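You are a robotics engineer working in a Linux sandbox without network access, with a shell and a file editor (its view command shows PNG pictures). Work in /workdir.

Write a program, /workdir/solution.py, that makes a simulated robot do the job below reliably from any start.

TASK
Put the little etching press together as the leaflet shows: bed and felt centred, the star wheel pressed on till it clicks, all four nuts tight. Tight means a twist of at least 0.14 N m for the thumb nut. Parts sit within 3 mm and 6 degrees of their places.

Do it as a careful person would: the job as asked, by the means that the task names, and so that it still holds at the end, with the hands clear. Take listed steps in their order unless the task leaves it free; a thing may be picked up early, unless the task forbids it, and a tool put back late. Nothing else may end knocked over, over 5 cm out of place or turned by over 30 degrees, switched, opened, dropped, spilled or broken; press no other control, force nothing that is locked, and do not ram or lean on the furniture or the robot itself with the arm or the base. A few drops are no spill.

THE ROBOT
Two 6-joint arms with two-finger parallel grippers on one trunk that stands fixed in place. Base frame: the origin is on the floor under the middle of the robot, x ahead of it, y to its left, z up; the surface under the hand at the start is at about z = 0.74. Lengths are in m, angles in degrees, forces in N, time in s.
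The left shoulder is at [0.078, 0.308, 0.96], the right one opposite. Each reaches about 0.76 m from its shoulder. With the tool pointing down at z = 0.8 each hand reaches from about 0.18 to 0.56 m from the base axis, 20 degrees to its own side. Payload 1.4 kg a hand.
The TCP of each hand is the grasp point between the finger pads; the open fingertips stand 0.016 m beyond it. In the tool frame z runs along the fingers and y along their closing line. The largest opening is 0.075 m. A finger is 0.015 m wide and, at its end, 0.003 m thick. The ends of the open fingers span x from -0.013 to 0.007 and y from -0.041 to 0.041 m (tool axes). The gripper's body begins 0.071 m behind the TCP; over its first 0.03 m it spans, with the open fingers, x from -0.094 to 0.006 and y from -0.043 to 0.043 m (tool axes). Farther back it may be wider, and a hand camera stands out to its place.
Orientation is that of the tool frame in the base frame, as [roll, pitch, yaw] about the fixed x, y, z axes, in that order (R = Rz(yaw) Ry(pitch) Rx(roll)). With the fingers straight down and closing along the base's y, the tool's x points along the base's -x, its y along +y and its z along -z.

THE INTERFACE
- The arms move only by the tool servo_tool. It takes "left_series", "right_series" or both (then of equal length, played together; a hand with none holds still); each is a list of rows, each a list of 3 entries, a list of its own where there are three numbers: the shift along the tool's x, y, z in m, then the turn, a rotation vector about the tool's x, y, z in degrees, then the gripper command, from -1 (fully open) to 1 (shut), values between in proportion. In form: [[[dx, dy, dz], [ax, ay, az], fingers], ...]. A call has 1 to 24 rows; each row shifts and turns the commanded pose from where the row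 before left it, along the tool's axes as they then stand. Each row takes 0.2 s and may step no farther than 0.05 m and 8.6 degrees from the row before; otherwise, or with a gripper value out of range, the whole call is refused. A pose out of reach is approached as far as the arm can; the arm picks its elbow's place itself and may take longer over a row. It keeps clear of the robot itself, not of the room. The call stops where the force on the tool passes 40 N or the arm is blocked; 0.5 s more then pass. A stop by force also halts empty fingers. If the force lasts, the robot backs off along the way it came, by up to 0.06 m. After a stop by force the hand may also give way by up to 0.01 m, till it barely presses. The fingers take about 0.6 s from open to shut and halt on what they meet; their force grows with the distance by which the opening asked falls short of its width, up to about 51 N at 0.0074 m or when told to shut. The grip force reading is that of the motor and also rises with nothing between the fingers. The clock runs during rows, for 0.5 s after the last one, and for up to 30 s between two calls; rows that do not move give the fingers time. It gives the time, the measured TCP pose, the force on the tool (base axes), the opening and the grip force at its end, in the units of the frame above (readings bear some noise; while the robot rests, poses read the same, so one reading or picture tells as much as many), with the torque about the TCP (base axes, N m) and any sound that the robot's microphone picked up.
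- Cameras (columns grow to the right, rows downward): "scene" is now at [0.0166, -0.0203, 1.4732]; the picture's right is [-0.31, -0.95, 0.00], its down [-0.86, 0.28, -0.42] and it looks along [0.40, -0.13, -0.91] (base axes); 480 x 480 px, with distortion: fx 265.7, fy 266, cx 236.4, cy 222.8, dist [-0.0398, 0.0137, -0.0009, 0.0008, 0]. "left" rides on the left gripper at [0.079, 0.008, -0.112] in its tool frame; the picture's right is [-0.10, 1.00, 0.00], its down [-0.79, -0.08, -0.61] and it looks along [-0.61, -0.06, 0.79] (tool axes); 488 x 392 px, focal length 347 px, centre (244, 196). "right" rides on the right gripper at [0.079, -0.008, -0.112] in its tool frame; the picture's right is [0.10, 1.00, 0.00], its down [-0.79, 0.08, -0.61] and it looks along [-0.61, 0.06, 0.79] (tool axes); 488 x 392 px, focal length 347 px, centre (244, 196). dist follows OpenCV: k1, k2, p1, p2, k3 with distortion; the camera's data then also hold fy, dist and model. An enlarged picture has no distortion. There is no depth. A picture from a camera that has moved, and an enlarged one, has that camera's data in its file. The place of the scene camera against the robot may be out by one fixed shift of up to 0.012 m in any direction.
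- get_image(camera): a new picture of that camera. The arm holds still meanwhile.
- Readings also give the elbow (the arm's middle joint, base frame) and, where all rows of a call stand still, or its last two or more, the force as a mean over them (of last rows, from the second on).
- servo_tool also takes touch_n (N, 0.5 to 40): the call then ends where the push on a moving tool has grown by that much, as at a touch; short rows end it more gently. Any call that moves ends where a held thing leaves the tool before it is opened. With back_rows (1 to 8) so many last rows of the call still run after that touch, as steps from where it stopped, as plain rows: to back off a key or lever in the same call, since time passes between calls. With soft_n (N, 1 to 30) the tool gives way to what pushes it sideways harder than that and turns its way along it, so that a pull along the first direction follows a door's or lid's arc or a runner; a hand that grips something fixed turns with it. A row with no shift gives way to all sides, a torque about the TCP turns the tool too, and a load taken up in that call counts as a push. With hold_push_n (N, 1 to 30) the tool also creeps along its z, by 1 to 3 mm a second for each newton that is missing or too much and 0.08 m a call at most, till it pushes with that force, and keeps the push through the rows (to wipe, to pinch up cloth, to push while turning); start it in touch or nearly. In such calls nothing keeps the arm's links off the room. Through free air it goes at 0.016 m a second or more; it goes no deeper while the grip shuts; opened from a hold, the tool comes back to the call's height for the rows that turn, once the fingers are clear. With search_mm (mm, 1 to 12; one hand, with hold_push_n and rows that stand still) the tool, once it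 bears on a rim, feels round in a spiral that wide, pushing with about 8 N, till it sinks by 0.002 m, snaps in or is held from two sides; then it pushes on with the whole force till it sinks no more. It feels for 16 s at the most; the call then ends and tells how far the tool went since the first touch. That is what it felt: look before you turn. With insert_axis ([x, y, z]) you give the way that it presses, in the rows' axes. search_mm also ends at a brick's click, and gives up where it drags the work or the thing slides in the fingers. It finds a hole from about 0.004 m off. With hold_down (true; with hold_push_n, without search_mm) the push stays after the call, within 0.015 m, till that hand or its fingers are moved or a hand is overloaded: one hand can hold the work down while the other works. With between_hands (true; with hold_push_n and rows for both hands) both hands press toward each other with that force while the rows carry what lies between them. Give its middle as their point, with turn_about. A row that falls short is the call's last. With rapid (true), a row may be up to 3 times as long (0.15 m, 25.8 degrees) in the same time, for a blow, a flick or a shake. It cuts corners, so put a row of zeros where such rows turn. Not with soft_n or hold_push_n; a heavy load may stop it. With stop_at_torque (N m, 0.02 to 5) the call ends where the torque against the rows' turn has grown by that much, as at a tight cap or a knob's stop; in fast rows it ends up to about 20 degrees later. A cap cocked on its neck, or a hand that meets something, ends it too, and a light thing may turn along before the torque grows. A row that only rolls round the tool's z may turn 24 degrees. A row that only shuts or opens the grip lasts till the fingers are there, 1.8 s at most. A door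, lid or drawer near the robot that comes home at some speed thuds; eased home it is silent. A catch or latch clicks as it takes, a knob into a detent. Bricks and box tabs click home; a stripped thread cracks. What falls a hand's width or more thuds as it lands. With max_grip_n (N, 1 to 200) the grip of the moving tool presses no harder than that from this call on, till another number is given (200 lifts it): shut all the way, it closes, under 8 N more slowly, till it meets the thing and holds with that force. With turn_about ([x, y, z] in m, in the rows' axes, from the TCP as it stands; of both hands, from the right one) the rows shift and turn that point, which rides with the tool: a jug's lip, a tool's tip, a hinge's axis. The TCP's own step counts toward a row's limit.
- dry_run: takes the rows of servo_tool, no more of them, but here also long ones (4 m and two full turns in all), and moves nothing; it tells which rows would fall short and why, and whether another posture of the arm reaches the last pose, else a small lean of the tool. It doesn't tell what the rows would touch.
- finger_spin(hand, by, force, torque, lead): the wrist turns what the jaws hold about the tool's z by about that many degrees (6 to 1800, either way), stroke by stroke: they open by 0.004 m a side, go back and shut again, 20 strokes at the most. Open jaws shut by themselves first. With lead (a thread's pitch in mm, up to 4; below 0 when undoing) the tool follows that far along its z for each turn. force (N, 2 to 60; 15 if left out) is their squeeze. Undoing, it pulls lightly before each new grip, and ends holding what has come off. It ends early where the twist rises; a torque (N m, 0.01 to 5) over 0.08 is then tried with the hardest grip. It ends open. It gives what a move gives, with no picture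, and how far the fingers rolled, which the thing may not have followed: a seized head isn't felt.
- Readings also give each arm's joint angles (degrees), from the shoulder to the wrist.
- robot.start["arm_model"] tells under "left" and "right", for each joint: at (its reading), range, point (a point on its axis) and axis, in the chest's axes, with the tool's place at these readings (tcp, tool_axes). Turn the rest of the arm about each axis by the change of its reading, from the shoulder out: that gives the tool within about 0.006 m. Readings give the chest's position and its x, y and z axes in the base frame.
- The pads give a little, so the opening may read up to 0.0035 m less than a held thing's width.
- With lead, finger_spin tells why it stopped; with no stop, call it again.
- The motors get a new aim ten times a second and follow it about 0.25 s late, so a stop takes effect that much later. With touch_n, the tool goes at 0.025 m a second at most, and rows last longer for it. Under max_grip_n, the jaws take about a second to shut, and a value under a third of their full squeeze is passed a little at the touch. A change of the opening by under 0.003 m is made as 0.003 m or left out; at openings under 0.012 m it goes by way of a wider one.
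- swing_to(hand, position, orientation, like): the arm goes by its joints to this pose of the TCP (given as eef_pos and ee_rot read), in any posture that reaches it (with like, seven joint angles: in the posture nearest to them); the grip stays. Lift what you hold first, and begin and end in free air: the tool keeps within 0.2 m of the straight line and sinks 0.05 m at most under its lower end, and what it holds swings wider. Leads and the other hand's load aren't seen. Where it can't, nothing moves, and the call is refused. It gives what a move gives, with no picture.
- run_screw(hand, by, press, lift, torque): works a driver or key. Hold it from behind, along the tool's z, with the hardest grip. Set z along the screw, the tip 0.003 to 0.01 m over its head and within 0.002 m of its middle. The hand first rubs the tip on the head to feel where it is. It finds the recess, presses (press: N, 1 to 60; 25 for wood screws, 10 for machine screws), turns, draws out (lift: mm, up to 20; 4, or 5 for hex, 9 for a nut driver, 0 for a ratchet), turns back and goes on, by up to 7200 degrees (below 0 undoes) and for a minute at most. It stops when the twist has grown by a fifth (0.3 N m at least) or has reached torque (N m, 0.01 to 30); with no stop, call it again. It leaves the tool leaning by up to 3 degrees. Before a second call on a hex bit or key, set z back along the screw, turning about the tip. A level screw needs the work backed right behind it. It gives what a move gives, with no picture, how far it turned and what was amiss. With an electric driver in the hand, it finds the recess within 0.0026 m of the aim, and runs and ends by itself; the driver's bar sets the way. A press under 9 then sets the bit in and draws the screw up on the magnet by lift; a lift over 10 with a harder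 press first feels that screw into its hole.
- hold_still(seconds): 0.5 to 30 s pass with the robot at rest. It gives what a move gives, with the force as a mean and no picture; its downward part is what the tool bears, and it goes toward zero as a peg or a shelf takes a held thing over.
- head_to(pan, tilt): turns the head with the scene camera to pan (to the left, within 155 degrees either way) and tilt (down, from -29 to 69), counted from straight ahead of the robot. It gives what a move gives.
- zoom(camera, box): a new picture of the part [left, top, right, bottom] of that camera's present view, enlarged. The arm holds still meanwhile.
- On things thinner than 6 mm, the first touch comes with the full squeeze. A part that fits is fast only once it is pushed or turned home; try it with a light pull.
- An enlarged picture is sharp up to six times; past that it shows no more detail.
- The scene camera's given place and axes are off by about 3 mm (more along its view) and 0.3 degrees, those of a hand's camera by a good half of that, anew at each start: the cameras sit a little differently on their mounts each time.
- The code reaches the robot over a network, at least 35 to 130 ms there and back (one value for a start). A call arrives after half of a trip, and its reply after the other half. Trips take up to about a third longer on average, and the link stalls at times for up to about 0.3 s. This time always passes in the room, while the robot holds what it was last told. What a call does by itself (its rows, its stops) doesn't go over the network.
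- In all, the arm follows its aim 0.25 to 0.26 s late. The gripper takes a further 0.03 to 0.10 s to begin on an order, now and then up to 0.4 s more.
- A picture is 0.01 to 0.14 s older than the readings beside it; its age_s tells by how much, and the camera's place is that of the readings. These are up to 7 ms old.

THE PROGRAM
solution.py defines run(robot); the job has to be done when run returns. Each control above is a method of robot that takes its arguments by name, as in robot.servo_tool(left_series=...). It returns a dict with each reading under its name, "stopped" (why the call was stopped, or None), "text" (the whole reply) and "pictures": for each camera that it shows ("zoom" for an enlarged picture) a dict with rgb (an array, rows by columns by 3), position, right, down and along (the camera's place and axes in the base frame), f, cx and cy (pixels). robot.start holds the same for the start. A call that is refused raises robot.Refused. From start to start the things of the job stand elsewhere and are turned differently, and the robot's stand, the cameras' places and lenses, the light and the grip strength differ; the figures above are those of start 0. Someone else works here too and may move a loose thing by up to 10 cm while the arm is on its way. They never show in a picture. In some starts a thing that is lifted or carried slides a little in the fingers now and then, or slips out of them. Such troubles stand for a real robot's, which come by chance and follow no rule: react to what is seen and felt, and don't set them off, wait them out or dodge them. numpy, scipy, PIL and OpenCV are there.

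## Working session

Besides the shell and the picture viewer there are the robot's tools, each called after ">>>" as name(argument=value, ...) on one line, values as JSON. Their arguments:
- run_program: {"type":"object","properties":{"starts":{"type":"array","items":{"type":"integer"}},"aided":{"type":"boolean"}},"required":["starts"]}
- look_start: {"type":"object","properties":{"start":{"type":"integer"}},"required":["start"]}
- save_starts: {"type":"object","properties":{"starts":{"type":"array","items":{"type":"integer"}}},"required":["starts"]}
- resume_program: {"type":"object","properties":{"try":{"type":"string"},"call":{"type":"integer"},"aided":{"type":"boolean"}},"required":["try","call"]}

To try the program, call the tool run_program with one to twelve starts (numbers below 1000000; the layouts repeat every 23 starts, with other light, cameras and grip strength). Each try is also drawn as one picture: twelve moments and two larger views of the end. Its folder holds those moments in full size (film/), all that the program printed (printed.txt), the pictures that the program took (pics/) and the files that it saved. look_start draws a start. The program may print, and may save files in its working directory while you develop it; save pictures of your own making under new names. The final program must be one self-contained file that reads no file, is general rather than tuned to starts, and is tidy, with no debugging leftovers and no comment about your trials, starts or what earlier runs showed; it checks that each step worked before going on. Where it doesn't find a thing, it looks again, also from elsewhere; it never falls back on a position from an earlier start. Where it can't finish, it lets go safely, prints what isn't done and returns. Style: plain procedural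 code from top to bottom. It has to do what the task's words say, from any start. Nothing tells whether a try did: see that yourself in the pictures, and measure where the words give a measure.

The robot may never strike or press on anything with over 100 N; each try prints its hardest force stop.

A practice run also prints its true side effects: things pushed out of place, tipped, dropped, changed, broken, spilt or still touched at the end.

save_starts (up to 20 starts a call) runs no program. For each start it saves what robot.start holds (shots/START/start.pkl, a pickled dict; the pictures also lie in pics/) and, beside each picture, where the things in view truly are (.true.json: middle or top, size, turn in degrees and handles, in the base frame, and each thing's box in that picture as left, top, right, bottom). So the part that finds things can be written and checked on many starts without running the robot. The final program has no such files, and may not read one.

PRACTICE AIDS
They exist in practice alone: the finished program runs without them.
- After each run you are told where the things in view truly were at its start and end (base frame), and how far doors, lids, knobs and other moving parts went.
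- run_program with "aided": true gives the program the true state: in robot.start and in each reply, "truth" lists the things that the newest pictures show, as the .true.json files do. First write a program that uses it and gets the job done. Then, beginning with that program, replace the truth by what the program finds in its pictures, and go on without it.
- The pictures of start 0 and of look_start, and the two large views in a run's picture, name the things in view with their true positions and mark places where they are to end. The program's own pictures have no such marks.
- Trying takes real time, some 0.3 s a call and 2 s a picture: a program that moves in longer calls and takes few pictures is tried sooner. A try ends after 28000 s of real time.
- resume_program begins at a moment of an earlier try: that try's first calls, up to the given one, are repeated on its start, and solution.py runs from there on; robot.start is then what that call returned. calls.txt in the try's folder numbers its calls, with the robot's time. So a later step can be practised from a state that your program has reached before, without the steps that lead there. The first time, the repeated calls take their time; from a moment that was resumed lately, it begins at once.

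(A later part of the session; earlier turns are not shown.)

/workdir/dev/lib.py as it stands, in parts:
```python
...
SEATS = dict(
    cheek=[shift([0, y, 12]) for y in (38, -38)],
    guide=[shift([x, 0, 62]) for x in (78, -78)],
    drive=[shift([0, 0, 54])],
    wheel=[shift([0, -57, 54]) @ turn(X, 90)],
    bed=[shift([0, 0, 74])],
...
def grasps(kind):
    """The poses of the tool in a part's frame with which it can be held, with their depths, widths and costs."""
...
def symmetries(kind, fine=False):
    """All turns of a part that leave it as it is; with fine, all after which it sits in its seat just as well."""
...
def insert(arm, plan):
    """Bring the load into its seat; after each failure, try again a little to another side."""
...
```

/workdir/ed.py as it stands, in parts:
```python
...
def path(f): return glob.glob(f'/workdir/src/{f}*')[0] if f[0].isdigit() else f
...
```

```bash
cd /workdir; cat src/60*.py; cat dev/t2.py dev/ck.py; cat dev/x_go.py; cat build.py
```

```text
# ---------------------------------------------------------------- room to move

TRUNK = make_shape([box(-80, 110, -560, 560, 700, 900), box(0, 145, -170, 170, 700, 920), rod(900 * Z, 1500 * Z, 55)]
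                   + [rod([60, 300 * s, low], [60, 300 * s, high], radius)
                      for s in SIGNS for low, high, radius in ((760, 880, 102), (880, 1010, 72))], 50)


def other(arm):
    return world.arms[arm is world.arms[0]]


def carried(arm):
    """The part in a hand, with all that is mounted on it."""
    return [part for part in world.parts if arm.load and arm.load in (part, part.on)]


def shapes_of(arm):
    return [(gripper_shape(round(arm.opening)), arm.tool)] + limbs(arm, true_joints(arm))


def obstacles(arm, without=()):
    """The shapes and poses of all that an arm has to plan around, but for the table; an empty hand can make way."""
    bodies = [part for part in world.parts if part.found and part not in carried(arm)] + world.boards + world.fixtures
    things = [(body.shape, where(body)) for body in bodies if body not in without] + [(TRUNK, np.eye(4))]
    return things + (shapes_of(other(arm)) if other(arm).load else [])


def apart(shape, poses, second, T, most):
    """How far a shape at each of the poses is from a second shape at T, up to most."""
    result = np.full(len(poses), float(most))
    M = inverse(T) @ poses
    centres = spot(M, (shape.low + shape.high) / 2)
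    outside = np.maximum(second.low - centres, centres - second.high).clip(0)
    near = np.flatnonzero(norm(outside) < norm(shape.high - shape.low) / 2 + most)
    for batch in np.array_split(near, len(near) // 200 + 1) if len(near) else ():
        result[batch] = np.minimum(gap(second, apply(M[batch], shape.corners), most).min(1),
                                   gap(shape, apply(inverse(M[batch]), second.probes), most).min(1))
    return result


def clearance(shape, poses, things, most=15):
    """How far a shape at each of the poses is from the table and from the things, up to most."""
    result = np.minimum(apply(poses, shape.corners)[..., 2].min(1) - TABLE, most)
    for second, T in things:
        alive = np.flatnonzero(result > -3)
        result[alive] = np.minimum(result[alive], apart(shape, poses[alive], second, T, most))
    return result


def trunk_room(tools, u):
    """How much nearer to the trunk the robot lets the camera, the gripper and the wrist's two ends come."""
    pitch, heading = u[..., 1:4].sum(-1) * RAD, u[..., 0] * RAD
    wrist = np.stack([np.sin(pitch) * np.cos(heading), np.sin(pitch) * np.sin(heading), np.cos(pitch)], -1)
    points = apply(tools, np.array([[90, 0, -128], [-20, 0, -60], [-44, 0, -195], -HAND]))
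    points[..., 3, :] -= WRIST * wrist
    return (gap(TRUNK, points, 112.0) - [33, 92, 33, 62]).min(-1)


def leeway(arm, tools):
    """How many degrees the joints keep from their ends, or how many mm the arm from the trunk, at these poses."""
    u = solve(arm, tools)
    low, high = np.minimum(u, u - arm.error[0]), np.maximum(u, u - arm.error[0])
    ends = np.minimum(np.minimum(low - LOWEST, HIGHEST - high).min(-1), (low[..., 2] - STRAIGHT - 10) / 2)
    return np.minimum(ends, trunk_room(tools, u))


def room_along(arm, joints, most=25, with_load=True):
    """The clearance of the gripper, of what it holds and of the wrist at each of the joint angles."""
    tools, second = forward(arm, joints), shapes_of(other(arm))
    things = obstacles(arm) + ([] if other(arm).load else second)
    room = clearance(gripper_shape(round(max(arm.opening, opening_of(arm.fingers)))), tools, things, most)
    if arm.load and with_load:
        room = np.minimum(room, clearance(arm.load.shape, tools @ arm.load.T, things, most))
    for shape, poses in limbs(arm, joints)[1:]:
        room = np.minimum(room, clearance(shape, poses, second, most))
    return room


def joint_line(arm, a, b):
    """Joint angles from a to b in steps that each fit a row."""
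    travel = norm(np.diff(spot(forward(arm, np.linspace(a, b, 7))), axis=0)).max() * 6
    count = int(max(travel / 22, np.abs(b - a)[[0, 4, 5]].sum() / 7.5, np.abs(b - a).max() / 7.5)) + 1
    return np.linspace(a, b, count + 1)[1:]


def raised(arm, tool, height, inward=0.0):
    """Joint angles for about this pose but higher up and drawn in, leaning outward as far as that needs."""
    out = unit((spot(tool) - SHOULDER * [1, arm.side, 1]) * [1, 1, 0])
    options = np.array([nudge(tool, np.r_[height * Z - (inward + back) * out, np.cross(out, Z) * lean])
                        for back, lean in sorted(itertools.product((0, 15, 30, 60, 90), (0, 6, 12, 20, 30)), key=sum)])
    good = np.flatnonzero(leeway(arm, options) > 3)
    return solve(arm, options[good[0]]) if len(good) else None


def route(arm, goal):
    """Joint angles along a free way from where the arm is to a pose of the tool."""
    start, end = true_joints(arm), solve(arm, goal)
    wanted = min(22.0, max(6.0, 0.4 * norm(spot(goal) - spot(arm.tool))))
    at_ends = room_along(arm, np.array([start, end])) - 0.5

    def shortfall(vias):
        stops = [start] + [via for via in vias if via is not None] + [end]
        joints = np.concatenate([joint_line(arm, a, b) for a, b in zip(stops, stops[1:])])
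        tips = spot(forward(arm, joints))
        needed = np.minimum(wanted, np.minimum(at_ends[0] + 0.3 * norm(tips - spot(arm.tool)),
                                               at_ends[1] + 0.3 * norm(tips - spot(goal))))
        room = room_along(arm, joints)
        return (needed - room).max() + 100 * (room.min() < min(1, at_ends.min())), joints

    top = max(spot(arm.tool)[2], spot(goal)[2])
    plans = [[]] + [[raised(arm, T, up + level * (top - spot(T)[2])) for T in (arm.tool, goal)]
                    for up, level in ((30, 0), (30, 1), (70, 1), (120, 1), (170, 1))]
    plans += [[raised(arm, arm.tool, up, inward), raised(arm, arm.tool, 120, inward), raised(arm, goal, 70)]
              for inward in (40, 90) for up in (15, 50)]
    dice = np.random.default_rng(0)
    for _ in range(30):
        ups = [raised(arm, T, dice.uniform(20, 170)) for T in (arm.tool, goal)]
        middle = (start + end) / 2 + dice.normal(size=6) * [12, 12, 12, 12, 12, 20] - [0, 20, 0, 0, 0, 0]
        plans.append([ups[0], middle.clip(LOWEST + 8, HIGHEST - 8), ups[1]])
    best = (np.inf, None)
    for vias in plans:
        best = min(best, shortfall(vias), key=lambda tried: tried[0])
        if best[0] <= 0:
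            break
    if best[0] > 17:
        raise Trouble(f'no free way for the {arm.name} arm')
    return best[1]


# ---------------------------------------------------------------- moving

STICTION = np.array([0.17, 0.3, 0.25, 0.5, 0.5, 0.3])


def opening_of(fingers):
    return (1 - fingers) / 2 * WIDEST


def fingers_for(opening):
    return float(np.clip(1 - 2 * opening / WIDEST, -1, 1))


def note_reply(reply):
    for arm in world.arms:
        note_joints(arm, solve(arm, tool_reading(reply, arm)))
        arm.opening = reply[arm.name + '_opening'] * 1000
        arm.force = np.array(reply.get(arm.name + '_mean force', reply[arm.name + '_force']))
        arm.torque = np.array(reply[arm.name + '_torque'])
    world.clicked |= any('heard' in line and ('snap' in line or 'click' in line) for line in reply['text'].splitlines())
    return reply


def row_between(A, B, fingers):
    step = between(np.eye(4), inverse(A) @ B)
    return [(step[:3] / 1000).tolist(), step[3:].tolist(), float(fingers)]


def nearest_on(path, T):
    """The pose along a path that is nearest to T."""
    shares = np.linspace(0, 1, 21)[:, None]
    poses = np.concatenate([nudge(A, between(A, B) * shares) for A, B in zip(path, path[1:])])
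    return poses[norm(between(poses, T)).argmin()]


def servo(aims, **options):
    """Send arms (aims holds pairs of an arm and poses, as the robot reads them) on; say if they were stopped."""
    for first in range(0, len(aims[0][1]), 24):
        paths = [(arm, [arm.aim] + list(poses[first:first + 24])) for arm, poses in aims]
        series = {arm.name + '_series': [row_between(A, B, arm.fingers) for A, B in zip(path, path[1:])]
                  for arm, path in paths}
        reply = world.robot.servo_tool(**series, **options)
        stopped = reply['stopped'] or ('fell short' if 'short' in reply['text'] else None)
        for arm, path in paths:
            if not stopped and len(path) > 5:
                for u in solve(arm, np.array(path[1:-3])) + arm.read - solve(arm, arm.aim):
                    note_joints(arm, u)
            if stopped and "row's line" in stopped:
                arm.aim = nearest_on(path, tool_reading(reply, arm))
            else:
                arm.aim = tool_reading(reply, arm) if stopped or 'hold_push_n' in options else path[-1]
        note_reply(reply)
        for arm, _ in paths:
            if arm.load and arm.load is not world.base and arm.opening < arm.gripped - 6:
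                lose_load(arm)
        if stopped:
            return stopped
    return None


def lose_load(arm):
    """Note that the part has slipped out of the fingers."""
    part, arm.load = arm.load, None
    restart(part, where(part), six(30, 30))
    part.found = False
    raise Trouble(f'the {part.kind} slipped out of the {arm.name} hand')


def aims_for(arm, joints):
    """The poses to send so that the joints truly come to these angles."""
    play = np.clip(arm.play + (joints[-1] - joints[max(0, len(joints) - 4)]) / PLAY, -1, 1) if len(joints) > 1 else \
        np.clip(arm.play + (joints[-1] - true_joints(arm)) / PLAY, -1, 1)
    return forward(arm, joints - joint_error(arm, joints, play))


def in_rows(arm, poses):
    """The poses with as many in between as the size of a row calls for."""
    result = [arm.aim]
    for T in poses:
        A, step = result[-1], between(result[-1], T)
        count = int(max(norm(step[:3]) / 45, norm(step[3:]) / 8.4)) + 1
        result += list(nudge(A, step * np.arange(1, count + 1)[:, None] / count))
    return result[1:]


def travel(arm, goal):
    """Bring the tool to a pose by a free way."""
    for _ in range(3):
        if norm(between(forward(arm, arm.read), arm.aim)[:3]) > 15:
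            arm.aim = forward(arm, arm.read)
        poses = in_rows(arm, aims_for(arm, route(arm, goal)))
        stopped = servo([(arm, poses + poses[-1:])])
        if not stopped:
            arm.aim = nudge(arm.aim, 0.3 * between(arm.aim, forward(arm, arm.read)))
            return
    raise Trouble(f'the {arm.name} arm was held up: {stopped}')


def line_of(arm, goal, step):
    """The poses to send for a straight move to goal; they keep the present lead of the aim over the arm."""
    way = between(arm.tool, goal)
    count = int(max(norm(way[:3]) / step, norm(way[3:]) / min(step, 6))) + 1
    joints = solve(arm, nudge(arm.tool, way * np.arange(1, count + 1)[:, None] / count))
    return in_rows(arm, nudge(aims_for(arm, joints), between(forward(arm, arm.read), arm.aim)))


def slide(arm, goal, step=10.0, **options):
    """Move the tool straight to a pose, by so many mm a row; say if it was stopped."""
    poses = line_of(arm, goal, step)
    return servo([(arm, poses + poses[-1:])], **options)


def feel_toward(arm, goal, step, push=11):
    """Move the tool straight toward a pose until it bears on something; say whether it does."""
    way = unit(spot(goal) - spot(arm.tool))
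    stopped = slide(arm, goal, step, touch_n=push)
    lag = (spot(goal) - spot(arm.tool)) @ way
    if lag > 5 and not stopped:
        servo([(arm, in_rows(arm, [shift((2 - lag) * way) @ arm.aim]))])
    return lag > (3 if stopped else 5)


def follow(arm, tools, lead=None, **options):
    """Let the fingers obey, then take the tool through poses, with the present or a given lead of the aim."""
    lead = between(forward(arm, arm.read), arm.aim) if lead is None else lead
    poses = in_rows(arm, nudge(aims_for(arm, solve(arm, tools)), lead))
    return servo([(arm, [arm.aim] + poses + poses[-1:])], **options)


def steer(arm, goal, within=0.8, tries=2):
    """Make small moves until the tool is at a pose, as far as the joint readings can tell."""
    for _ in range(tries):
        miss = between(arm.tool, goal)
        if norm(miss[:3]) < within and norm(miss[3:]) < 2 * within:
            break
        slide(arm, goal)


def plan_run_up(arm, goal, out):
    """How to come to a pose from a direction so that each joint takes up its friction and play the same way each time."""
    back = solve(arm, shift(10 * out) @ goal) - solve(arm, goal)
    back *= min(1, 2.5 / np.abs(back).max())
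    sides = np.where(back < 0, -1, 1)
    return Record(back=sides * np.maximum(np.abs(back), 3 * STICTION + 2 * PLAY), lead=-sides * STICTION, count=0)


def arrive(arm, goal, run_up):
    """Back off and come to a pose, learning how far the joints trail their aims; return by how many mm it is missed."""
    joints = solve(arm, goal) + run_up.back * np.array([1, 1, 0.7, 0.45, 0.25, 0.1, 0, 0])[:, None]
    readings = joints - joint_error(arm, joints, -np.sign(run_up.back))
    servo([(arm, in_rows(arm, forward(arm, readings + run_up.lead)))])
    run_up.count += 1
    aimed = solve(arm, arm.aim)
    arm.aim = forward(arm, aimed - (aimed - arm.read - run_up.lead) / min(run_up.count, 2))
    return norm(between(arm.tool, goal)[:2])


def relax(arm):
    """Take most of the strain out of an arm that bears on something."""
    strain = between(arm.aim, forward(arm, arm.read))
    if norm(strain[:3]) > 2.5 or norm(strain[3:]) > 1.5:
        poses = in_rows(arm, nudge(arm.aim, strain * np.array([[0.35], [0.7]])))
        servo([(arm, poses)])


def set_fingers(arm, opening, **options):
    arm.fingers = fingers_for(opening)
    return servo([(arm, [arm.aim])], **options)


def pointing(heading, pitch=0.0):
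    """The tool pointing down with its camera behind it, then leaning ahead by pitch and turned to a heading."""
    return turn(Z, heading) @ turn(Y, 180 - np.asarray(pitch))


def park(arm):
    """Take an arm out of the way, to its own side."""
    goal = shift([200, 500 * arm.side, 1010]) @ pointing(40 * arm.side, 10)
    if norm(spot(arm.tool) - spot(goal)) > 30:
        travel(arm, goal)
from ck import *
for run,c,k in (('037_start21',625,'bridge'),('037_start30',683,'block'),('037_start20',764,'nut')):
    import glob
    c=min((int(f[-8:-4]) for f in glob.glob(f'/workdir/runs/{run}/ck_*')),key=lambda n:abs(n-c));ck(run,c)
    p=[p for p in parts_of(k) if not p.seated][0];p.found=True;T=where(p);print(run,c,P6(T),T[2,:3].round(2),'edge',inside_table(spot(T)),'ground',ground(spot(T)[None]))
    print(' near',[(q.kind,round(apart(q.shape,where(q)[None],p.shape,T,70)[0])) for q in world.parts if q.found and q is not p and apart(q.shape,where(q)[None],p.shape,T,70)[0]<70],[round(apart(q.shape,where(q)[None],p.shape,T,70)[0]) for q in world.fixtures+world.boards])
    pl=free_places(p,shunned_by_base());ow=onward_costs(p,pl,where(world.base));print(' places',len(pl),ow.min())
    g=grasps(k)
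    for arm in world.arms:
        tools=(T@symmetries(k))[:,None]@g.poses;r=reach_cost(arm,tools,[30*Z]);gc=ground_cost(tools,g.widths);ok=np.isfinite(r+gc)
        rc=room_cost(tools[ok],np.broadcast_to(g.widths,ok.shape)[ok],obstacles(arm,[p]),[15*Z,35*Z]) if ok.any() else np.zeros(0)
        print(' ',arm.name,'reach',np.isfinite(r).sum(),'ground',ok.sum(),'room',np.isfinite(rc).sum(),[round(c.cost) for c in picks(arm,p,T,g.costs)[:3]])
    print(' detour',[round(c.cost) for c in detour_picks(p,pl,ow)[:5]])
from off import *
def ck(run,n):
    import glob
    d=glob.glob(f'/workdir/runs/{run}*')[0]
    world.__dict__.update(Up(open(f'{d}/ck_{int(n):04d}.pkl','rb')).load())
    world.phantoms=[]
import traceback,resource
_adv=advance
def advance(kind):
    _adv(kind);save(kind)
_screw=screw
def screw(n,d):
    log('screw',n,d);_screw(n,d);save('screw')
_fh=free_hands
def free_hands():
    save('trouble?');_fh()
_T=Trouble.__init__
def _init(s,*a):
    _T(s,*a)
    if 'look from' not in a[0]: log('TROUBLE',*a,[f.name for f in traceback.extract_stack()[-5:-1]])
Trouble.__init__=_init
_attempt=attempt
def attempt(step,*a,**k):
    def f(*a):
        try: step(*a)
        except Trouble: raise
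        except Exception: log('EXCEPTION');traceback.print_exc(limit=-4,file=sys.stdout);raise
    return _attempt(f,*a,**k)
_gr=get_ready
def get_ready():
    if getattr(world,'calls0',0): return
    _gr();log(world.red,[spot(b.T) for b in world.boards],[p.kind for p in missing()]);save()
_wake,_lp,_pb=wake,list_parts,place_base
def wake(robot):
    if not restore(robot): _wake(Spy(robot));_lp()
def list_parts(): pass
def place_base():
    if not mounted(): _pb()
_run=run
def run(robot):
    _run(robot);save('end')
    log('END',[(q.kind,seat_miss(q,SEATS[q.kind][q.number]).round(1)[:3].tolist()) for q in mounted()])
    log(f'cpu {time.process_time():.0f} rss {resource.getrusage(0).ru_maxrss/1e3:.0f}')
import sys,glob,re
src=''.join(open(f).read() for f in sorted(glob.glob('/workdir/src/*.py')))
open('/workdir/dev/lib.py','w').write(src)
if len(sys.argv)>1:
    src+='\n\nimport sys;sys.path.insert(0,"/workdir/dev")\n'+open('/workdir/dev/aid.py').read()+'\n'+open(sys.argv[1]).read()
open('/workdir/solution.py','w').write(src)
print(len(src.split('\n')),'lines')
```

```bash
cd /workdir; cat ed.py dev/off.py dev/aid.py L.sh S.sh dev/ins.py; python3 - <<'E'
import sys; sys.path.insert(0,'dev')
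from lib import *
for k in SEATS: print(k,len(grasps(k).costs),len(symmetries(k)))
E
```

```text
import glob
def path(f): return glob.glob(f'/workdir/src/{f}*')[0] if f[0].isdigit() else f
def sub(f,a,b,n=1):
    f=path(f);s=open(f).read();assert s.count(a)>=1,(f,a);open(f,'w').write(s.replace(a,b) if n==0 else s.replace(a,b,n))
def cut(f,a,b,new):
    f=path(f);s=open(f).read();i=s.index(a);j=s.index(b,i) if b else len(s);open(f,'w').write(s[:i]+new+s[j:])
from lib import *
exec(open('/workdir/dev/aid.py').read())
import lib
def reset():
    world.cov=np.zeros((0,0))
    for k in ('bodies','parts','fixtures','boards','arms'): setattr(world,k,[])
    world.base=None
def load(s,run='009'):
    st,tiles,truth,reply,wide=pickle.load(open(f'/workdir/runs/{run}_start{s}/cap.pkl','rb'))
    reset()
    class R: start=st
    wake(R);note_reply(reply)
    T={}
    for tl in truth:
        for t in tl or []: T[(t['name'],tuple(t['centre']))]=t
    return tiles,list(T.values()),wide
def mosaic(tiles,f=1200):
    spans=np.array([[(np.array(c)-[t['cx'],t['cy']])/t['f']*f for c in ([0,0],t['rgb'].shape[1::-1])] for t in tiles])
    low=np.floor(spans[:,0].min(0));size=np.ceil(spans[:,1].max(0)-low).astype(int)
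    rgb=np.zeros((size[1],size[0],3),np.uint8)
    for t,(a,b) in zip(tiles,spans-low):
        k=f/t['f'];i,j=np.ceil(a+2).astype(int),np.floor(b-2).astype(int)
        M=np.array([[k,0,0],[0,k,0]]);M[:,2]=a-i+0.5*k-0.5
        rgb[i[1]:j[1],i[0]:j[0]]=cv2.warpAffine(t['rgb'],M,tuple(map(int,j-i)),flags=cv2.INTER_CUBIC,borderMode=cv2.BORDER_REPLICATE)
    return make_view(world.scene,rgb,f,-low)
if __name__=='__main__':
    ims=[]
    for s in (3,16):
        tiles,truth,wide=load(s);v=mosaic(tiles);print(v.size,[round(t['f']) for t in tiles],[t['name'] for t in truth]);ims.append(cv2.resize(v.rgb,None,fx=.65,fy=.65,interpolation=cv2.INTER_AREA))
    sheet(ims,'/tmp/a.png',1)
import pickle,time,os,sys
np.set_printoptions(precision=2,suppress=True,linewidth=200)
NAMES={'press base':'base','side cheek':'cheek','guide roller':'guide','long drive roller':'drive','star wheel':'wheel','press bed':'bed','press felt':'felt','black top roller':'top','pressure block':'block','bridge bar':'bridge','thumb nut':'nut'}
def draw(view,shape,T,things=(),k=1.0,img=None,col=(255,0,255)):
    if img is None: img=cv2.resize(view.rgb,None,fx=k,fy=k,interpolation=cv2.INTER_CUBIC)
    for u,v in edge_samples(shape,T,view,where(view.camera),things).uv*k-0.5: cv2.circle(img,(int(u*16),int(v*16)),8,col,-1,cv2.LINE_AA,4)
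    return img
def sheet(ims,f,cols=2):
    h=max(i.shape[0] for i in ims);w=max(i.shape[1] for i in ims);M=np.zeros((h*((len(ims)+cols-1)//cols),w*cols,3),np.uint8)
    for k,i in enumerate(ims): M[k//cols*h:k//cols*h+i.shape[0],k%cols*w:k%cols*w+i.shape[1]]=i
    cv2.imwrite(f,M[...,::-1])

# ---- development logging
world.shots=[];world.calls=0
def log(*a):
    print(f"[{world.calls} t{world.now:.0f}]",*a,flush=True)
world.now=0;world.truth={}
class Spy:
    def __init__(s,r): s.r=r;s.start=r.start;s.Refused=r.Refused
    def __getattr__(s,n):
        def f(**k):
            r=getattr(s.r,n)(**k);world.calls+=1;world.now=r.get('time',world.now)
            for t in r.get('truth') or []: world.truth[t['name'],t.get('id',tuple(np.round(t['centre'],2)))]=t
            if r.get('truth'): world.newest=r['truth']
            if r.get('stopped'): log('  STOP',n,r['stopped'].split('; the commanded')[0].replace('the force on the tool changed by as much as was asked','touch'))
            keys=('right joints allow','left joints allow','time:','left_','right_','chest','head pan','stopped')
            extra=[l for l in r['text'].split('\n') if l.strip() and not l.startswith(keys)]
            if n!='zoom' and extra: log('  TEXT',n,' | '.join(extra)[:400])
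            return r
        return f
def snap(view,name,parts=None,k=None):
    img=None;k=k or 1.0
    img=cv2.resize(view.rgb,None,fx=k,fy=k,interpolation=cv2.INTER_CUBIC)
    for p in parts or [p for p in world.parts if p.found]:
        if (apply(inverse(where(view.camera))@where(p),p.shape.corners)[:,2]>20).all(): draw(view,p.shape,where(p),screens(p,view),k,img)
    cv2.putText(img,name,(4,16),0,.55,(255,255,0),2)
    cv2.imwrite(f'v_{world.calls:04d}_{name.replace(" ","_")}.jpg',img[...,::-1],[1,88])
def off_truth(p):
    c=spot(where(p),(p.shape.low+p.shape.high)/2);ts=[t for t in getattr(world,'newest',[]) if NAMES.get(t['name'])==p.kind]
    if not ts: return ''
    return min((c-np.array(t['centre'])*1000 for t in ts),key=norm).round(1)
if 'sight' in globals() and __name__!='off' and 'lib' not in sys.modules:
    _sight=sight
    def sight(part,view,*a,**k):
        before=where(part);ok=_sight(part,view,*a,**k);f=part.last
        log('   see',view.camera.name,part.kind,ok,f'{f.score:.2f} n{f.amount:.0f}',f's{f.surprise:.1f} {f.step.round(1)}' if f.score else '',off_truth(part))
        return ok
    _look=look
    def look(camera,parts,*a,**k):
        r=_look(camera,parts,*a,**k);snap(world.view,camera.name+' '+parts[-1].kind,parts);return r
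    _slide=slide
    def slide(arm,goal,*a,**k):
        r=_slide(arm,goal,*a,**k);log('   slide',arm.name,'miss',between(arm.tool,goal).round(1),'F',arm.force);return r

class Pk(pickle.Pickler):
    def persistent_id(s,o):
        if o is Record: return 'R'
        if isinstance(o,Spy): return 'robot'
        if o is getattr(world,'view',0) or o is getattr(world,'overview',0): return 'none'
        for k,v in SHAPES.items():
            if o is v: return k
    def reducer_override(s,o):
        if isinstance(o,Record): return (Record,(),o.__dict__)
        return NotImplemented
class Up(pickle.Unpickler):
    def persistent_load(s,k): return Record if k=='R' else None if k in('robot','none') else SHAPES[k]
def save(name=''):
    with open(f'ck_{world.calls:04d}.pkl','wb') as f: Pk(f).dump(world.__dict__)
    log('checkpoint',name)
def restore(robot):
    if not os.path.exists('/workdir/dev/resume.txt') or robot.start['time']==0: return False
    t,n=open('/workdir/dev/resume.txt').read().split()
    world.__dict__.update(Up(open(f'/workdir/runs/{t}/ck_{int(n):04d}.pkl','rb')).load());world.robot=Spy(robot);world.calls0=world.calls
    log('restored',robot.start['time']);return True
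def traced(name,show=None):
    f=globals()[name]
    def g(*a,**k):
        t0=time.process_time();r=f(*a,**k)
        log(name,show(r,*a,**k) if show else r,f'cpu{time.process_time()-t0:.0f}' if time.process_time()-t0>3 else '');return r
    globals()[name]=g
def P6(T): return between(np.eye(4),T).round(0)
if 'sight' in globals() and __name__!='off' and 'lib' not in sys.modules:
    traced('better_stances',lambda r,*k:f'{[P6(T)[[0,1,5]] for T in r[:2]]}')
    traced('grip',lambda r,p,c:f'{p.kind} {c.arm.name} {r} cost {c.cost:.1f} open {c.arm.opening:.1f} hold {P6(c.hold)} lean {angle_between(c.arm.tool[:3,2],-Z):.0f}')
    traced('lower',lambda r,a,p,*k:f'{r} drop {p.drop} miss {seat_miss(a.load,p.seat).round(1)}')
    traced('line_up',lambda r,a,s,*h:f'miss {seat_miss(a.load,s).round(1)}')
    traced('together',lambda r,A,H,p,*k:f'n {len(p)} {r} '+str([(between(a.tool,p[-1]@h).round(1),a.force) for a,h in zip(A,H)]))
    traced('haul',lambda r,c,p:f'miss {between(where(world.base),p[-1]).round(1)}')
    traced('put_down',lambda r,a,T:f'{P6(T)}')
    traced('release',lambda r,a,p:f'{p.number} '+str([(q.kind,seat_miss(q,SEATS[q.kind][q.number]).round(1)) for q in mounted() if q is world.latest]));traced('follow_base',lambda r,v:f'{r} {P6(world.base.T)}')
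    _lg=let_go
    def let_go(a,*k): world.latest=a.load;_lg(a,*k)
    traced('draw_nearer',lambda r,p:f'{r} {P6(where(p))}');traced('set_aside',lambda r,p,*k:f'{r} {p.kind}');traced('register',lambda r,p,v,f:f'{p.kind} q{f.quality:.2f} {P6(where(p))}');traced('push_in',lambda r,a,*k,**kk:f'{r and r[:60]} {k} F {a.force} T {a.torque} miss {seat_miss(a.load,world.seat_now).round(1)}')
    traced('measure',lambda r,p,s,c:(setattr(world,'seat_now',s),f'{r} {p.kind} miss {seat_miss(p,s).round(1)} in hand {P6(p.T) if is_arm(p.on) else ""}')[1])
    traced('arrive',lambda r,a,g,u:f'{between(a.tool,g).round(1)}');traced('hold_down',lambda r,a,s:f'{r} F {a.force}')
    _nr=note_reply;world.wrench=[]
    def note_reply(reply):
        r=_nr(reply)
        world.wrench.append((world.calls,bool(reply['stopped']),[(solve(a,a.aim),a.read.copy(),a.force,a.torque) for a in world.arms]))
        return r
#!/bin/bash
# L.sh run start [pattern-to-drop]
grep -vE "^\S+ \S+    (slide|see)|^  |^Traceback|^<run_path>|${3:-XXXX}" runs/$1_start$2/printed.txt | cut -c1-${W:-165}
#!/bin/bash
# compact story of a run
grep -E "^\[" runs/$1_start$2/printed.txt | grep -vE "^\S+ \S+    (slide|see)|\] (measure|arrive|checkpoint|line_up|stroke|together|press |register|END)|stops so far|STOP servo_tool stopped in row [0-9]+ \(\w+ hand\): (touch|the torque)|${3:-XXXX}" | sed -E 's/\[\x27.*\x27\]$//; s/array//; s/servo_tool //; s/ +/ /g' | cut -c1-${W:-130}
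import re,sys,glob,numpy as np
kind=sys.argv[1];most=int(sys.argv[2])
for f in sorted(sum([glob.glob(f'/workdir/runs/{r}_start*/printed.txt') for r in sys.argv[3:]],[])):
    cur=None;n=0
    for l in open(f):
        l=re.sub(r' +',' ',l.strip()).replace('[ ','[')
        m=re.search(r'\] grip (\w+) (\w+) True.*hold (\[.*\]) lean (\d+)',l)
        if m: cur=m[1];n=0;head=f"{f.split('/')[3]} {m[2][0]} {m[3]}".replace('. ',' ').replace('.]',']');firstm=None
        if cur!=kind: continue
        m=re.search(r'line_up miss (\[.*?\])',l)
        if m: lu=np.fromstring(m[1][1:-1],sep=' ');firstm=None
        m=re.search(r'measure \w+ \w+ miss (\[.*?\])',l)
        if m and firstm is None: firstm=np.fromstring(m[1][1:-1],sep=' ')
        m=re.search(r'lower (\w+) drop (\S+) miss (\[.*?\])',l)
        if m and n<most:
            e=np.fromstring(m[3][1:-1],sep=' ')
            print(head if not n else '      ',m[1][0],'up',*lu[[0,1,2,3,5]],'| end',*e[[0,1,2,3,5]]);n+=1
cheek 688 2
guide 432 72
drive 416 36
wheel 144 4
bed 1250 4
felt 952 4
top 288 72
block 3744 2
bridge 1728 4
nut 576 12
```

```bash
cd /workdir; python3 dev/ins.py drive 4 033 034 035 036 037 | cut -c1-220 | head -70; nproc; free -g
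```

```text
033_start0 r [0 -11 12 -122 122 11] T up -0.0 0.1 -89.0 0.2 -0.0 | end -0.2 0.3 -30.2 0.2 0.3
033_start12 r [0 -11 12 -122 122 11] F up 0.2 -0.3 -87.6 -0.0 0.0 | end 0.7 0.0 -81.5 0.2 -0.1
       F up 0.2 -0.3 -88.9 0.1 -0.1 | end 2.0 0.3 -82.6 -0.2 -0.3
       T up -0.1 0.5 -88.0 -0.0 0.1 | end 0.7 0.2 -38.3 -0.1 0.0
033_start13 r [0 -5 11 -116 116 21] T up 0.6 0.3 -87.3 -0.1 -0.0 | end -0.9 0.2 -37.1 0.6 0.3
033_start17 r [0 -5 11 -116 116 21] F up 0.4 0.0 -89.3 -0.1 -0.1 | end -0.7 0.7 -80.2 0.7 -0.0
       F up 0.7 0.1 -87.8 0.3 -0.1 | end -0.7 -0.3 -80.2 0.3 0.0
       F up 0.5 0.3 -88.5 -0.0 0.0 | end -0.5 0.3 -81.1 0.3 -0.0
       T up 0.8 -1.8 -88.8 -0.1 -0.0 | end -0.3 0.6 -36.8 0.3 0.2
033_start9 r [0 11 12 122 122 -11] T up -0.2 0.3 -88.2 -0.1 -0.1 | end -1.0 0.2 -37.8 -1.6 -0.5
034_start0 r [0 -11 12 -122 122 11] T up 0.3 0.0 -88.8 0.1 -0.3 | end -0.2 -0.6 -35.7 -0.1 -0.5
034_start15 r [0 -11 12 -122 122 11] F up -0.1 0.2 -88.7 0.1 -0.1 | end 3.1 -1.3 -78.2 4.0 -3.2
       T up -0.6 0.7 -87.5 -0.0 -0.0 | end 0.6 -0.5 -33.0 1.2 -0.6
034_start2 r [0 -11 12 -122 122 11] T up 0.3 -0.3 -86.8 -0.0 -0.2 | end -0.5 -0.5 -38.0 0.7 -0.1
034_start4 r [0 -11 12 -122 122 11] T up -0.4 0.1 -88.8 0.2 0.0 | end 0.2 0.8 -28.9 2.3 -1.1
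034_start5 r [0 -11 12 -122 122 11] T up -0.5 -0.1 -88.7 -0.1 -0.1 | end -1.0 0.1 -34.3 0.2 0.2
034_start6 r [0 -11 12 -122 122 11] F up -0.4 0.5 -88.5 0.3 -0.2 | end 0.8 1.7 -46.1 0.1 0.1
       F up -0.6 -0.5 -89.2 0.3 0.1 | end 0.6 1.5 -49.6 -0.3 -1.2
       F up -0.8 -1.7 -87.0 0.0 0.2 | end 0.4 1.9 -49.8 -0.4 -1.2
       F up 0.5 0.7 -88.4 0.1 -0.1 | end 1.3 1.4 -49.0 -1.5 -0.6
034_start8 r [-2 -11 12 -118 116 0] T up 0.1 -0.2 -87.7 0.4 0.1 | end 0.6 0.4 -30.1 1.4 -0.7
037_start18 r [0 -11 12 -122 122 11] F up -0.3 0.2 -88.6 0.4 0.2 | end 1.4 -1.6 -77.3 4.7 -2.9
       T up -0.3 0.6 -87.5 0.0 0.0 | end 1.3 -0.9 -31.6 1.5 -0.3
037_start20 r [0 -11 12 -122 122 11] T up 0.6 0.3 -89.5 0.0 0.1 | end 0.8 0.3 -34.3 8.8 -0.9
037_start21 r [-0 -10 15 -122 122 11] T up 0.1 -0.4 -88.4 0.2 0.0 | end 0.9 0.8 -35.7 0.1 -0.9
037_start22 r [0 -11 12 -122 122 11] F up 0.0 -0.5 -88.7 -0.2 0.1 | end -1.5 -0.1 -78.4 7.2 2.3
       T up -0.1 0.4 -88.6 0.3 0.1 | end -0.2 -0.7 -29.1 0.1 -0.7
037_start23 r [0 -11 12 -122 122 11] F up 0.2 -0.4 -89.5 0.3 -0.1 | end -2.6 -1.9 -77.5 4.7 3.1
       F up -0.2 -0.3 -88.9 -0.1 -0.1 | end -2.3 -2.2 -76.9 4.7 2.3
       F up 0.6 -0.9 -87.2 0.1 0.2 | end -1.7 -1.4 -78.5 7.0 3.0
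       F up 0.2 1.5 -87.3 -0.2 -0.3 | end -0.3 0.7 -82.4 0.1 0.3
037_start23 r [-2 -11 12 -118 116 0] F up 0.1 0.2 -88.3 -0.1 -0.2 | end -2.7 -0.9 -78.0 5.0 2.6
       F up -0.0 -0.6 -88.8 -0.2 -0.1 | end -0.7 -0.2 -80.6 1.0 0.0
       F up -0.3 -0.7 -88.5 -0.0 0.1 | end -1.3 0.7 -80.2 1.0 0.1
       F up 1.1 1.8 -88.2 -0.2 -0.0 | end -1.9 1.3 -79.1 6.7 3.6
037_start23 r [-4 -11 11 -114 110 -10] F up 0.7 0.4 -89.4 0.0 -0.1 | end -1.8 -1.1 -76.6 6.2 1.6
       F up 0.0 -0.2 -89.2 -0.2 0.0 | end -1.6 1.6 -78.7 7.6 5.3
       F up 0.6 -0.8 -88.7 0.1 0.1 | end -0.3 -0.9 -53.9 -0.2 0.5
       F up 0.8 0.9 -88.6 -0.1 -0.1 | end -0.7 0.7 -82.4 -0.5 0.1
037_start23 l [0 11 12 122 122 -11] T up -0.1 0.5 -88.4 -0.2 -0.0 | end 1.0 0.1 -33.5 0.1 0.9
037_start30 r [0 -11 12 -122 122 11] F up -0.4 -0.2 -88.5 -0.1 0.2 | end -1.2 3.0 -80.2 2.4 0.5
       F up 0.5 -0.6 -89.0 -0.1 -0.1 | end -1.1 -0.7 -78.0 0.8 -0.2
       T up -0.5 -1.5 -90.4 -0.2 -0.1 | end -3.1 -5.5 -39.3 -4.3 -1.5
2
               total        used        free      shared  buff/cache   available
Mem:               3           0           3           0           0           3
Swap:              0           0           0
```

```bash
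cd /workdir; grep -nE "see \w+ drive|measure \w+ drive|grip drive|lower" runs/037_start23/printed.txt | sed -n 3,60p | cut -c1-150; python3 dev/ins.py top 3 033 034 035 036 037 | cut -c1-220 | head -30;python3 dev/ins.py guide 3 034 037 | cut -c1-220 | head -50
```

```text
29:[21 t53]    see left drive True 0.69 n80 s1.9 [ 1.6 -2.5 -1.5 -0.  -0.2 -0. ] 
35:[25 t68]    see right drive True 0.81 n76 s1.5 [ 1.3 -5.2  1.6 -0.  -2.1  2.5] 
43:[29 t77]    see right drive True 0.73 n72 s1.2 [ 0.4 -1.3 -1.3 -0.   0.2  0.2] 
138:[124 t291] lower False drop 0.0 miss [   1.1   -0.6 -124.1   -0.5    0.3   -0.6] 
164:[140 t322] lower True drop 0.0 miss [ 0.1  0.2 -1.1  0.2 -0.2 -0.2] 
215:[174 t380] lower True drop 0.0 miss [-0.4 -0.4 -0.7 -0.8 -0.1  0. ] 
286:[212 t452] lower False drop 0.0 miss [-0.1  1.8 -8.2  6.4  0.  -0.7] 
327:[231 t486] lower False drop 0.0 miss [ 0.2  1.2 -9.   4.6  0.  -1.8] 
362:[243 t501] lower True drop 0.0 miss [-0.3  1.  -0.1  0.4  0.  -0.5] 
425:[279 t567] lower True drop 0.0 miss [ 0.2 -1.1 -1.4 -1.8  0.  -0.1] 
438:[289 t591]    see right drive True 0.70 n359 s3.3 [ 0.7  2.2 -0.1  9.3 -1.1 -0.2] 
441:[292 t595]    see right drive True 0.67 n361 s2.0 [-0.   0.2 -0.3 -3.1 -0.2 -0. ] 
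444:[295 t602] grip drive right True cost 17.4 open 29.4 hold [   0.  -11.   12. -122.  122.   11.] lean 10 
446:[297 t604]    see right drive True 0.65 n322 s2.1 [ 2.4  0.1 -2.   0.3 -1.2 -0.1] 
450:[300 t612]    see right drive True 0.69 n289 s3.1 [ 0.1  0.1 -0.1 -0.7  1.1 -0.2] 
451:[300 t612] measure True drive miss [  9.7   6.6 -95.9   1.1   0.   -0.7] in hand [ -10.    0.   15.  122. -122.   -9.] 
456:[302 t615]    see right drive True 0.67 n291 s2.4 [ 0.  -0.2  0.2 -0.4  0.5 -0.1] 
460:[303 t615]    see scene drive False 0.00 n0  
461:[303 t615] measure True drive miss [  4.9   3.3 -87.7   0.6   0.   -0.3] in hand [ -10.    0.   14.  122. -122.   -8.] 
466:[305 t618]    see right drive True 0.67 n290 s1.9 [-0.  -0.3  0.2 -0.2  0.3 -0.1] 
470:[306 t618]    see scene drive False 0.00 n0  
471:[306 t618] measure True drive miss [ -0.5   1.8 -88.8   0.4   0.    0.2] in hand [  -9.   -0.   14.  122. -121.   -8.] 
479:[309 t625]    see right drive True 0.70 n303 s0.9 [ 0.3  0.1 -0.5 -5.  -4.1 -2.7] 
483:[310 t625]    see scene drive False 0.00 n0  
484:[310 t625] measure True drive miss [ -3.1  -1.3 -77.8   4.6   0.    3.1] in hand [  -9.   -0.   15.  121. -122.  -21.] 
490:[312 t628]    see right drive True 0.68 n304 s0.9 [-0.1  0.1  0.1 -0.4  0.2 -0.4] 
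494:[313 t628]    see scene drive False 0.00 n0  
495:[313 t628] measure True drive miss [ -2.6  -1.9 -77.5   4.7   0.    3.1] in hand [ -10.   -0.   15.  120. -122.  -22.] 
496:[313 t628] lower False drop 30.0 miss [ -2.6  -1.9 -77.5   4.7   0.    3.1] 
501:[317 t639]    see left drive True 0.75 n219 s1.0 [-0.1 -1.  -0.5 -0.3  0.2  0.1] 
502:[317 t639] measure True drive miss [  5.    7.6 -89.7   1.    0.    1.3] in hand [ -10.   -0.   15.  120. -122.  -22.] 
507:[321 t649]    see right drive True 0.66 n305 s1.1 [-0.1  0.4 -0.2  0.1 -0.1 -0. ] 
511:[322 t649]    see scene drive False 0.00 n0  
512:[322 t649] measure True drive miss [  3.4   1.3 -85.5   0.7   0.   -0.2] in hand [  -9.   -0.   15.  120. -122.  -22.] 
517:[324 t652]    see right drive True 0.67 n308 s0.8 [-0.   0.2 -0.2 -0.   0.  -0. ] 
521:[325 t652]    see scene drive False 0.00 n0  
522:[325 t652] measure True drive miss [ -0.2  -0.3 -88.9  -0.1   0.   -0.1] in hand [  -9.   -0.   15.  120. -122.  -22.] 
529:[327 t656]    see right drive True 0.63 n298 s0.7 [ 0.3  1.  -0.9 -3.3 -2.3 -1.5] 
533:[328 t656]    see scene drive False 0.00 n0  
534:[328 t656] measure True drive miss [ -1.9  -1.6 -77.7   3.7   0.    1.7] in hand [ -10.    0.   16.  118. -121.  -28.] 
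540:[330 t659]    see right drive True 0.67 n297 s3.6 [ 0.1  0.3 -0.2 -1.7 -0.2 -0.8] 
544:[331 t659]    see scene drive False 0.00 n0  
545:[331 t659] measure True drive miss [ -2.3  -2.2 -76.9   4.7   0.    2.3] in hand [ -10.    0.   16.  117. -120.  -30.] 
546:[331 t659] lower False drop 30.0 miss [ -2.3  -2.2 -76.9   4.7   0.    2.3] 
552:[334 t664]    see right drive True 0.67 n296 s1.3 [ 0.2  0.3 -0.  -0.   0.  -0.1] 
556:[335 t664]    see scene drive False 0.00 n0  
557:[335 t664] measure True drive miss [  7.3   5.3 -85.7   0.8   0.   -1. ] in hand [ -10.    0.   16.  117. -120.  -30.] 
562:[337 t667]    see right drive True 0.70 n282 s1.1 [-0.  -0.   0.  -0.2 -0.  -0.1] 
566:[338 t667]    see scene drive False 0.00 n0  
567:[338 t667] measure True drive miss [  0.    1.8 -88.7   0.3   0.    0.4] in hand [ -10.    0.   16.  117. -120.  -30.] 
575:[341 t673]    see right drive True 0.68 n294 s1.9 [ 0.  -0.  -0.  -0.9 -0.  -0.4] 
579:[342 t673]    see scene drive False 0.00 n0  
580:[342 t673] measure True drive miss [ -0.5  -1.3 -79.3   0.6   0.    0.3] in hand [ -10.    0.   16.  117. -119.  -31.] 
586:[344 t677]    see right drive True 0.63 n290 s1.2 [ 0.3  1.3 -0.9 -4.3  7.3 -2.7] 
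590:[345 t677]    see scene drive False 0.00 n0  
591:[345 t677] measure True drive miss [ -2.4  -3.5 -76.8   4.5   0.    2.9] in hand [ -10.    0.   17.  112. -108.  -21.] 
597:[347 t680]    see right drive True 0.73 n289 s4.4 [-0.7 -3.3  2.6 -3.  -1.1 -0.7] 
601:[348 t680]    see scene drive False 0.00 n0  
033_start12 r [0 5 11 116 116 -21] F up 0.2 0.4 -41.8 0.1 0.3 | end -0.9 0.8 -37.6 0.3 0.5
       F up -0.2 0.5 -43.1 0.0 0.1 | end -0.8 0.2 -37.5 0.2 0.4
       F up 0.3 -0.2 -42.8 0.1 0.1 | end -1.1 0.3 -37.3 0.8 0.7
033_start13 r [0 5 11 116 116 -21] T up 0.0 -0.4 -42.8 -0.2 0.1 | end -0.6 0.5 -5.9 0.3 0.5
033_start17 r [-2 5 11 114 110 -10] F up 0.4 -0.3 -43.2 -0.1 -0.2 | end -1.0 -0.4 -33.2 1.7 0.2
       F up -0.2 0.4 -42.7 -0.1 0.1 | end -1.0 -0.3 -33.4 1.3 0.3
       F up -0.0 -0.1 -42.8 -0.1 -0.1 | end -0.3 0.8 -39.9 0.0 -0.2
034_start0 r [0 5 11 116 116 -21] T up -0.4 -0.2 -43.7 -0.1 -0.1 | end -0.6 -0.8 -3.3 0.1 -1.0
034_start2 r [0 11 12 122 122 -11] T up -0.1 -0.5 -43.8 -0.1 0.1 | end 0.1 -0.3 -5.1 0.0 -0.0
034_start5 r [0 5 11 116 116 -21] F up 0.0 0.2 -44.3 0.1 0.1 | end -2.2 -2.3 -31.3 6.1 2.2
       T up -0.3 0.3 -44.4 -0.0 -0.1 | end -0.1 -0.1 -2.4 0.0 0.3
034_start8 r [0 5 11 116 116 -21] T up 0.0 -0.1 -43.5 -0.3 -0.1 | end 0.0 -1.1 1.4 0.4 0.1
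037_start18 r [0 11 12 122 122 -11] T up -0.5 0.0 -44.2 0.1 -0.0 | end 0.7 -0.8 -3.1 0.1 -0.5
037_start20 r [0 5 11 116 116 -21] T up 0.4 0.0 -43.6 -0.1 0.3 | end 1.2 -0.6 -5.6 0.0 0.1
037_start21 r [0 5 11 116 116 -21] T up 0.1 0.3 -43.8 0.1 -0.0 | end -0.2 -1.5 -6.3 -0.6 0.3
037_start22 r [0 5 11 116 116 -21] T up -0.0 -0.7 -42.7 0.2 0.3 | end -0.3 -5.4 -4.5 1.6 0.2
037_start23 r [0 5 11 116 116 -21] T up 0.4 -0.0 -42.4 0.1 -0.3 | end 0.8 1.5 -5.3 0.5 0.4
037_start30 r [0 5 11 116 116 -21] T up -0.1 0.2 -44.1 0.1 -0.1 | end 0.2 0.1 -4.9 0.3 0.7
034_start0 r [0 2 15 122 122 -11] T up 0.2 1.0 -16.7 0.1 0.2 | end -0.5 0.1 0.8 -0.3 -0.5
034_start0 l [0 -1 15 127 127 -0] F up 0.5 -0.4 -16.3 -0.3 0.1 | end -1.1 -1.3 -8.8 -2.9 -0.3
       F up 0.5 -0.4 -16.5 0.1 -0.1 | end 0.1 -1.1 -8.5 -1.7 0.2
       F up -0.0 -0.9 -16.0 0.1 0.1 | end 0.2 -2.9 -9.4 -2.0 0.1
034_start15 l [0 10 15 122 122 -11] T up -0.3 0.6 -15.5 -0.1 0.1 | end -0.3 -0.8 -3.2 -0.2 0.2
034_start15 l [-0 -1 15 -127 -127 -0] T up -0.1 -0.1 -16.0 -0.1 0.0 | end -1.1 0.9 -0.9 1.0 0.4
034_start2 l [0 5 14 116 116 -21] T up -0.3 0.4 -16.0 0.1 0.1 | end -0.4 0.4 -0.6 -0.9 0.2
034_start2 l [0 -1 15 127 127 -0] T up 0.2 -0.1 -16.5 0.1 -0.2 | end 0.2 -0.4 -0.2 -0.7 0.3
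034_start4 l [0 3 12 122 122 -11] T up -0.3 0.6 -16.4 0.0 -0.0 | end -0.4 -0.7 0.9 -0.2 0.0
034_start4 l [0 -1 15 127 127 -0] T up 0.4 0.2 -15.6 0.1 0.0 | end 0.1 0.8 0.0 0.4 -0.1
034_start5 l [0 10 15 122 122 -11] T up 0.3 0.3 -15.4 0.0 0.0 | end 0.3 0.4 -1.8 0.0 0.1
034_start5 l [0 1 12 127 127 -0] F up 0.1 -0.8 -17.2 -0.3 -0.1 | end -0.2 0.3 -14.7 -0.3 0.0
       T up 0.2 0.2 -16.0 -0.1 0.1 | end -0.3 -2.5 -1.5 -0.7 0.0
034_start5 l [0 2 8 127 127 -0] T up 0.2 0.4 -16.4 0.2 0.1 | end 0.2 -0.0 1.0 0.1 -0.1
034_start6 l [0 7 13 110 110 -30] F up -0.1 0.3 -17.4 -0.0 0.1 | end -1.6 -3.3 -9.7 -2.1 0.1
       T up -0.3 -0.6 -18.1 -0.1 0.1 | end -0.4 -0.8 -0.4 -0.2 -0.1
034_start6 l [0 7 15 127 127 -0] F up -0.0 -0.4 -15.4 0.2 -0.1 | end -0.4 1.1 -8.7 0.5 -0.2
       F up 0.4 0.2 -16.7 -0.1 -0.0 | end -0.1 1.8 -8.8 1.0 -0.2
       T up 0.1 -1.8 -15.7 0.1 -0.4 | end -0.2 -0.5 1.1 0.1 -0.4
034_start8 r [0 17 12 104 104 -38] T up -0.0 -0.5 -16.2 -0.1 -0.2 | end 0.3 -1.0 0.4 0.1 0.1
034_start8 l [-0 -9 15 -127 -127 -0] T up 0.2 0.6 -16.5 0.1 -0.1 | end -0.7 -0.1 1.1 -0.0 0.2
034_start9 l [0 5 14 116 116 -21] F up -0.9 -0.8 -16.5 0.1 0.1 | end -0.9 -1.8 -8.1 -0.4 -1.2
       F up -4.7 2.0 -20.1 0.9 0.1 | end -1.5 0.0 -3.4 0.6 -0.3
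       F up -0.4 -1.6 -16.9 0.2 -0.1 | end -2.7 2.4 -9.5 2.4 0.3
034_start9 l [0 5 14 116 116 -21] F up -0.1 -0.1 -16.6 -0.0 0.0 | end 0.9 -0.8 -6.3 4.6 1.3
       F up 12.6 -13.1 -58.0 0.4 -0.3 | end 8.1 -12.3 -35.1 -0.2 0.5
       F up 17.2 -18.2 -61.4 0.4 -0.5 | end 10.8 -15.6 -32.3 -0.2 -0.7
034_start9 l [0 5 14 116 116 -21] F up 0.1 -0.1 -15.6 -0.0 0.1 | end -0.2 0.2 -5.2 1.2 0.5
       F up 0.2 0.0 -15.4 -0.0 -0.1 | end -2.5 2.5 -10.9 2.0 -0.4
       T up 0.3 -1.2 -15.3 0.1 -0.3 | end -1.3 -1.3 -0.9 -0.3 -0.8
037_start18 l [0 2 15 122 122 -11] T up -0.1 -0.7 -16.7 -0.1 -0.2 | end 0.1 0.3 -0.8 -0.0 0.2
037_start18 l [0 -1 15 127 127 -0] T up 0.2 0.4 -17.7 -0.1 0.1 | end 1.0 -0.9 0.6 -0.3 -0.2
037_start20 l [-0 -1 13 110 110 -30] T up -0.2 0.0 -16.8 -0.1 0.1 | end -0.1 -0.8 0.2 0.2 -0.1
037_start20 l [0 -1 15 127 127 -0] T up 0.0 0.0 -16.7 -0.2 0.4 | end -0.2 0.2 0.1 0.6 -0.5
037_start21 l [0 -1 15 127 127 -0] T up -0.6 -0.2 -16.8 -0.0 0.2 | end 0.3 -0.4 0.7 0.4 -0.2
037_start21 l [5 -14 13 -120 -127 44] T up 0.2 -0.3 -16.4 -0.1 0.1 | end 0.3 -0.8 -6.5 -0.1 -0.1
037_start22 l [0 7 13 110 110 -30] T up 0.3 -0.6 -16.6 -0.1 0.1 | end -0.4 0.6 0.8 -0.3 0.1
037_start22 l [0 -1 15 127 127 -0] F up 0.7 0.2 -17.6 -0.0 0.2 | end -0.8 1.3 -9.3 0.8 0.6
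       T up -0.6 0.1 -16.4 0.2 0.3 | end -0.4 -0.8 -0.2 -1.4 -0.6
037_start23 r [0 2 15 122 122 -11] F up 0.5 0.4 -16.3 -0.0 0.1 | end -0.1 1.8 -8.2 6.4 -0.7
       F up 0.0 -0.1 -15.3 -0.1 -0.2 | end 0.2 1.2 -9.0 4.6 -1.8
       T up 0.2 -1.1 -17.1 -0.2 0.2 | end -0.3 1.0 -0.1 0.4 -0.5
037_start23 l [3 -1 15 -122 -122 11] T up -0.6 -0.2 -17.4 -0.1 -0.1 | end 0.2 -1.1 -1.4 -1.8 -0.1
037_start30 l [-0 -1 13 110 110 -30] T up 0.0 -0.3 -16.1 -0.2 0.1 | end -0.1 0.1 0.5 -0.4 -0.2
037_start30 l [0 -1 15 127 127 -0] T up 0.2 -0.7 -14.2 0.0 -0.4 | end -0.5 -0.3 0.3 0.3 -0.4
```

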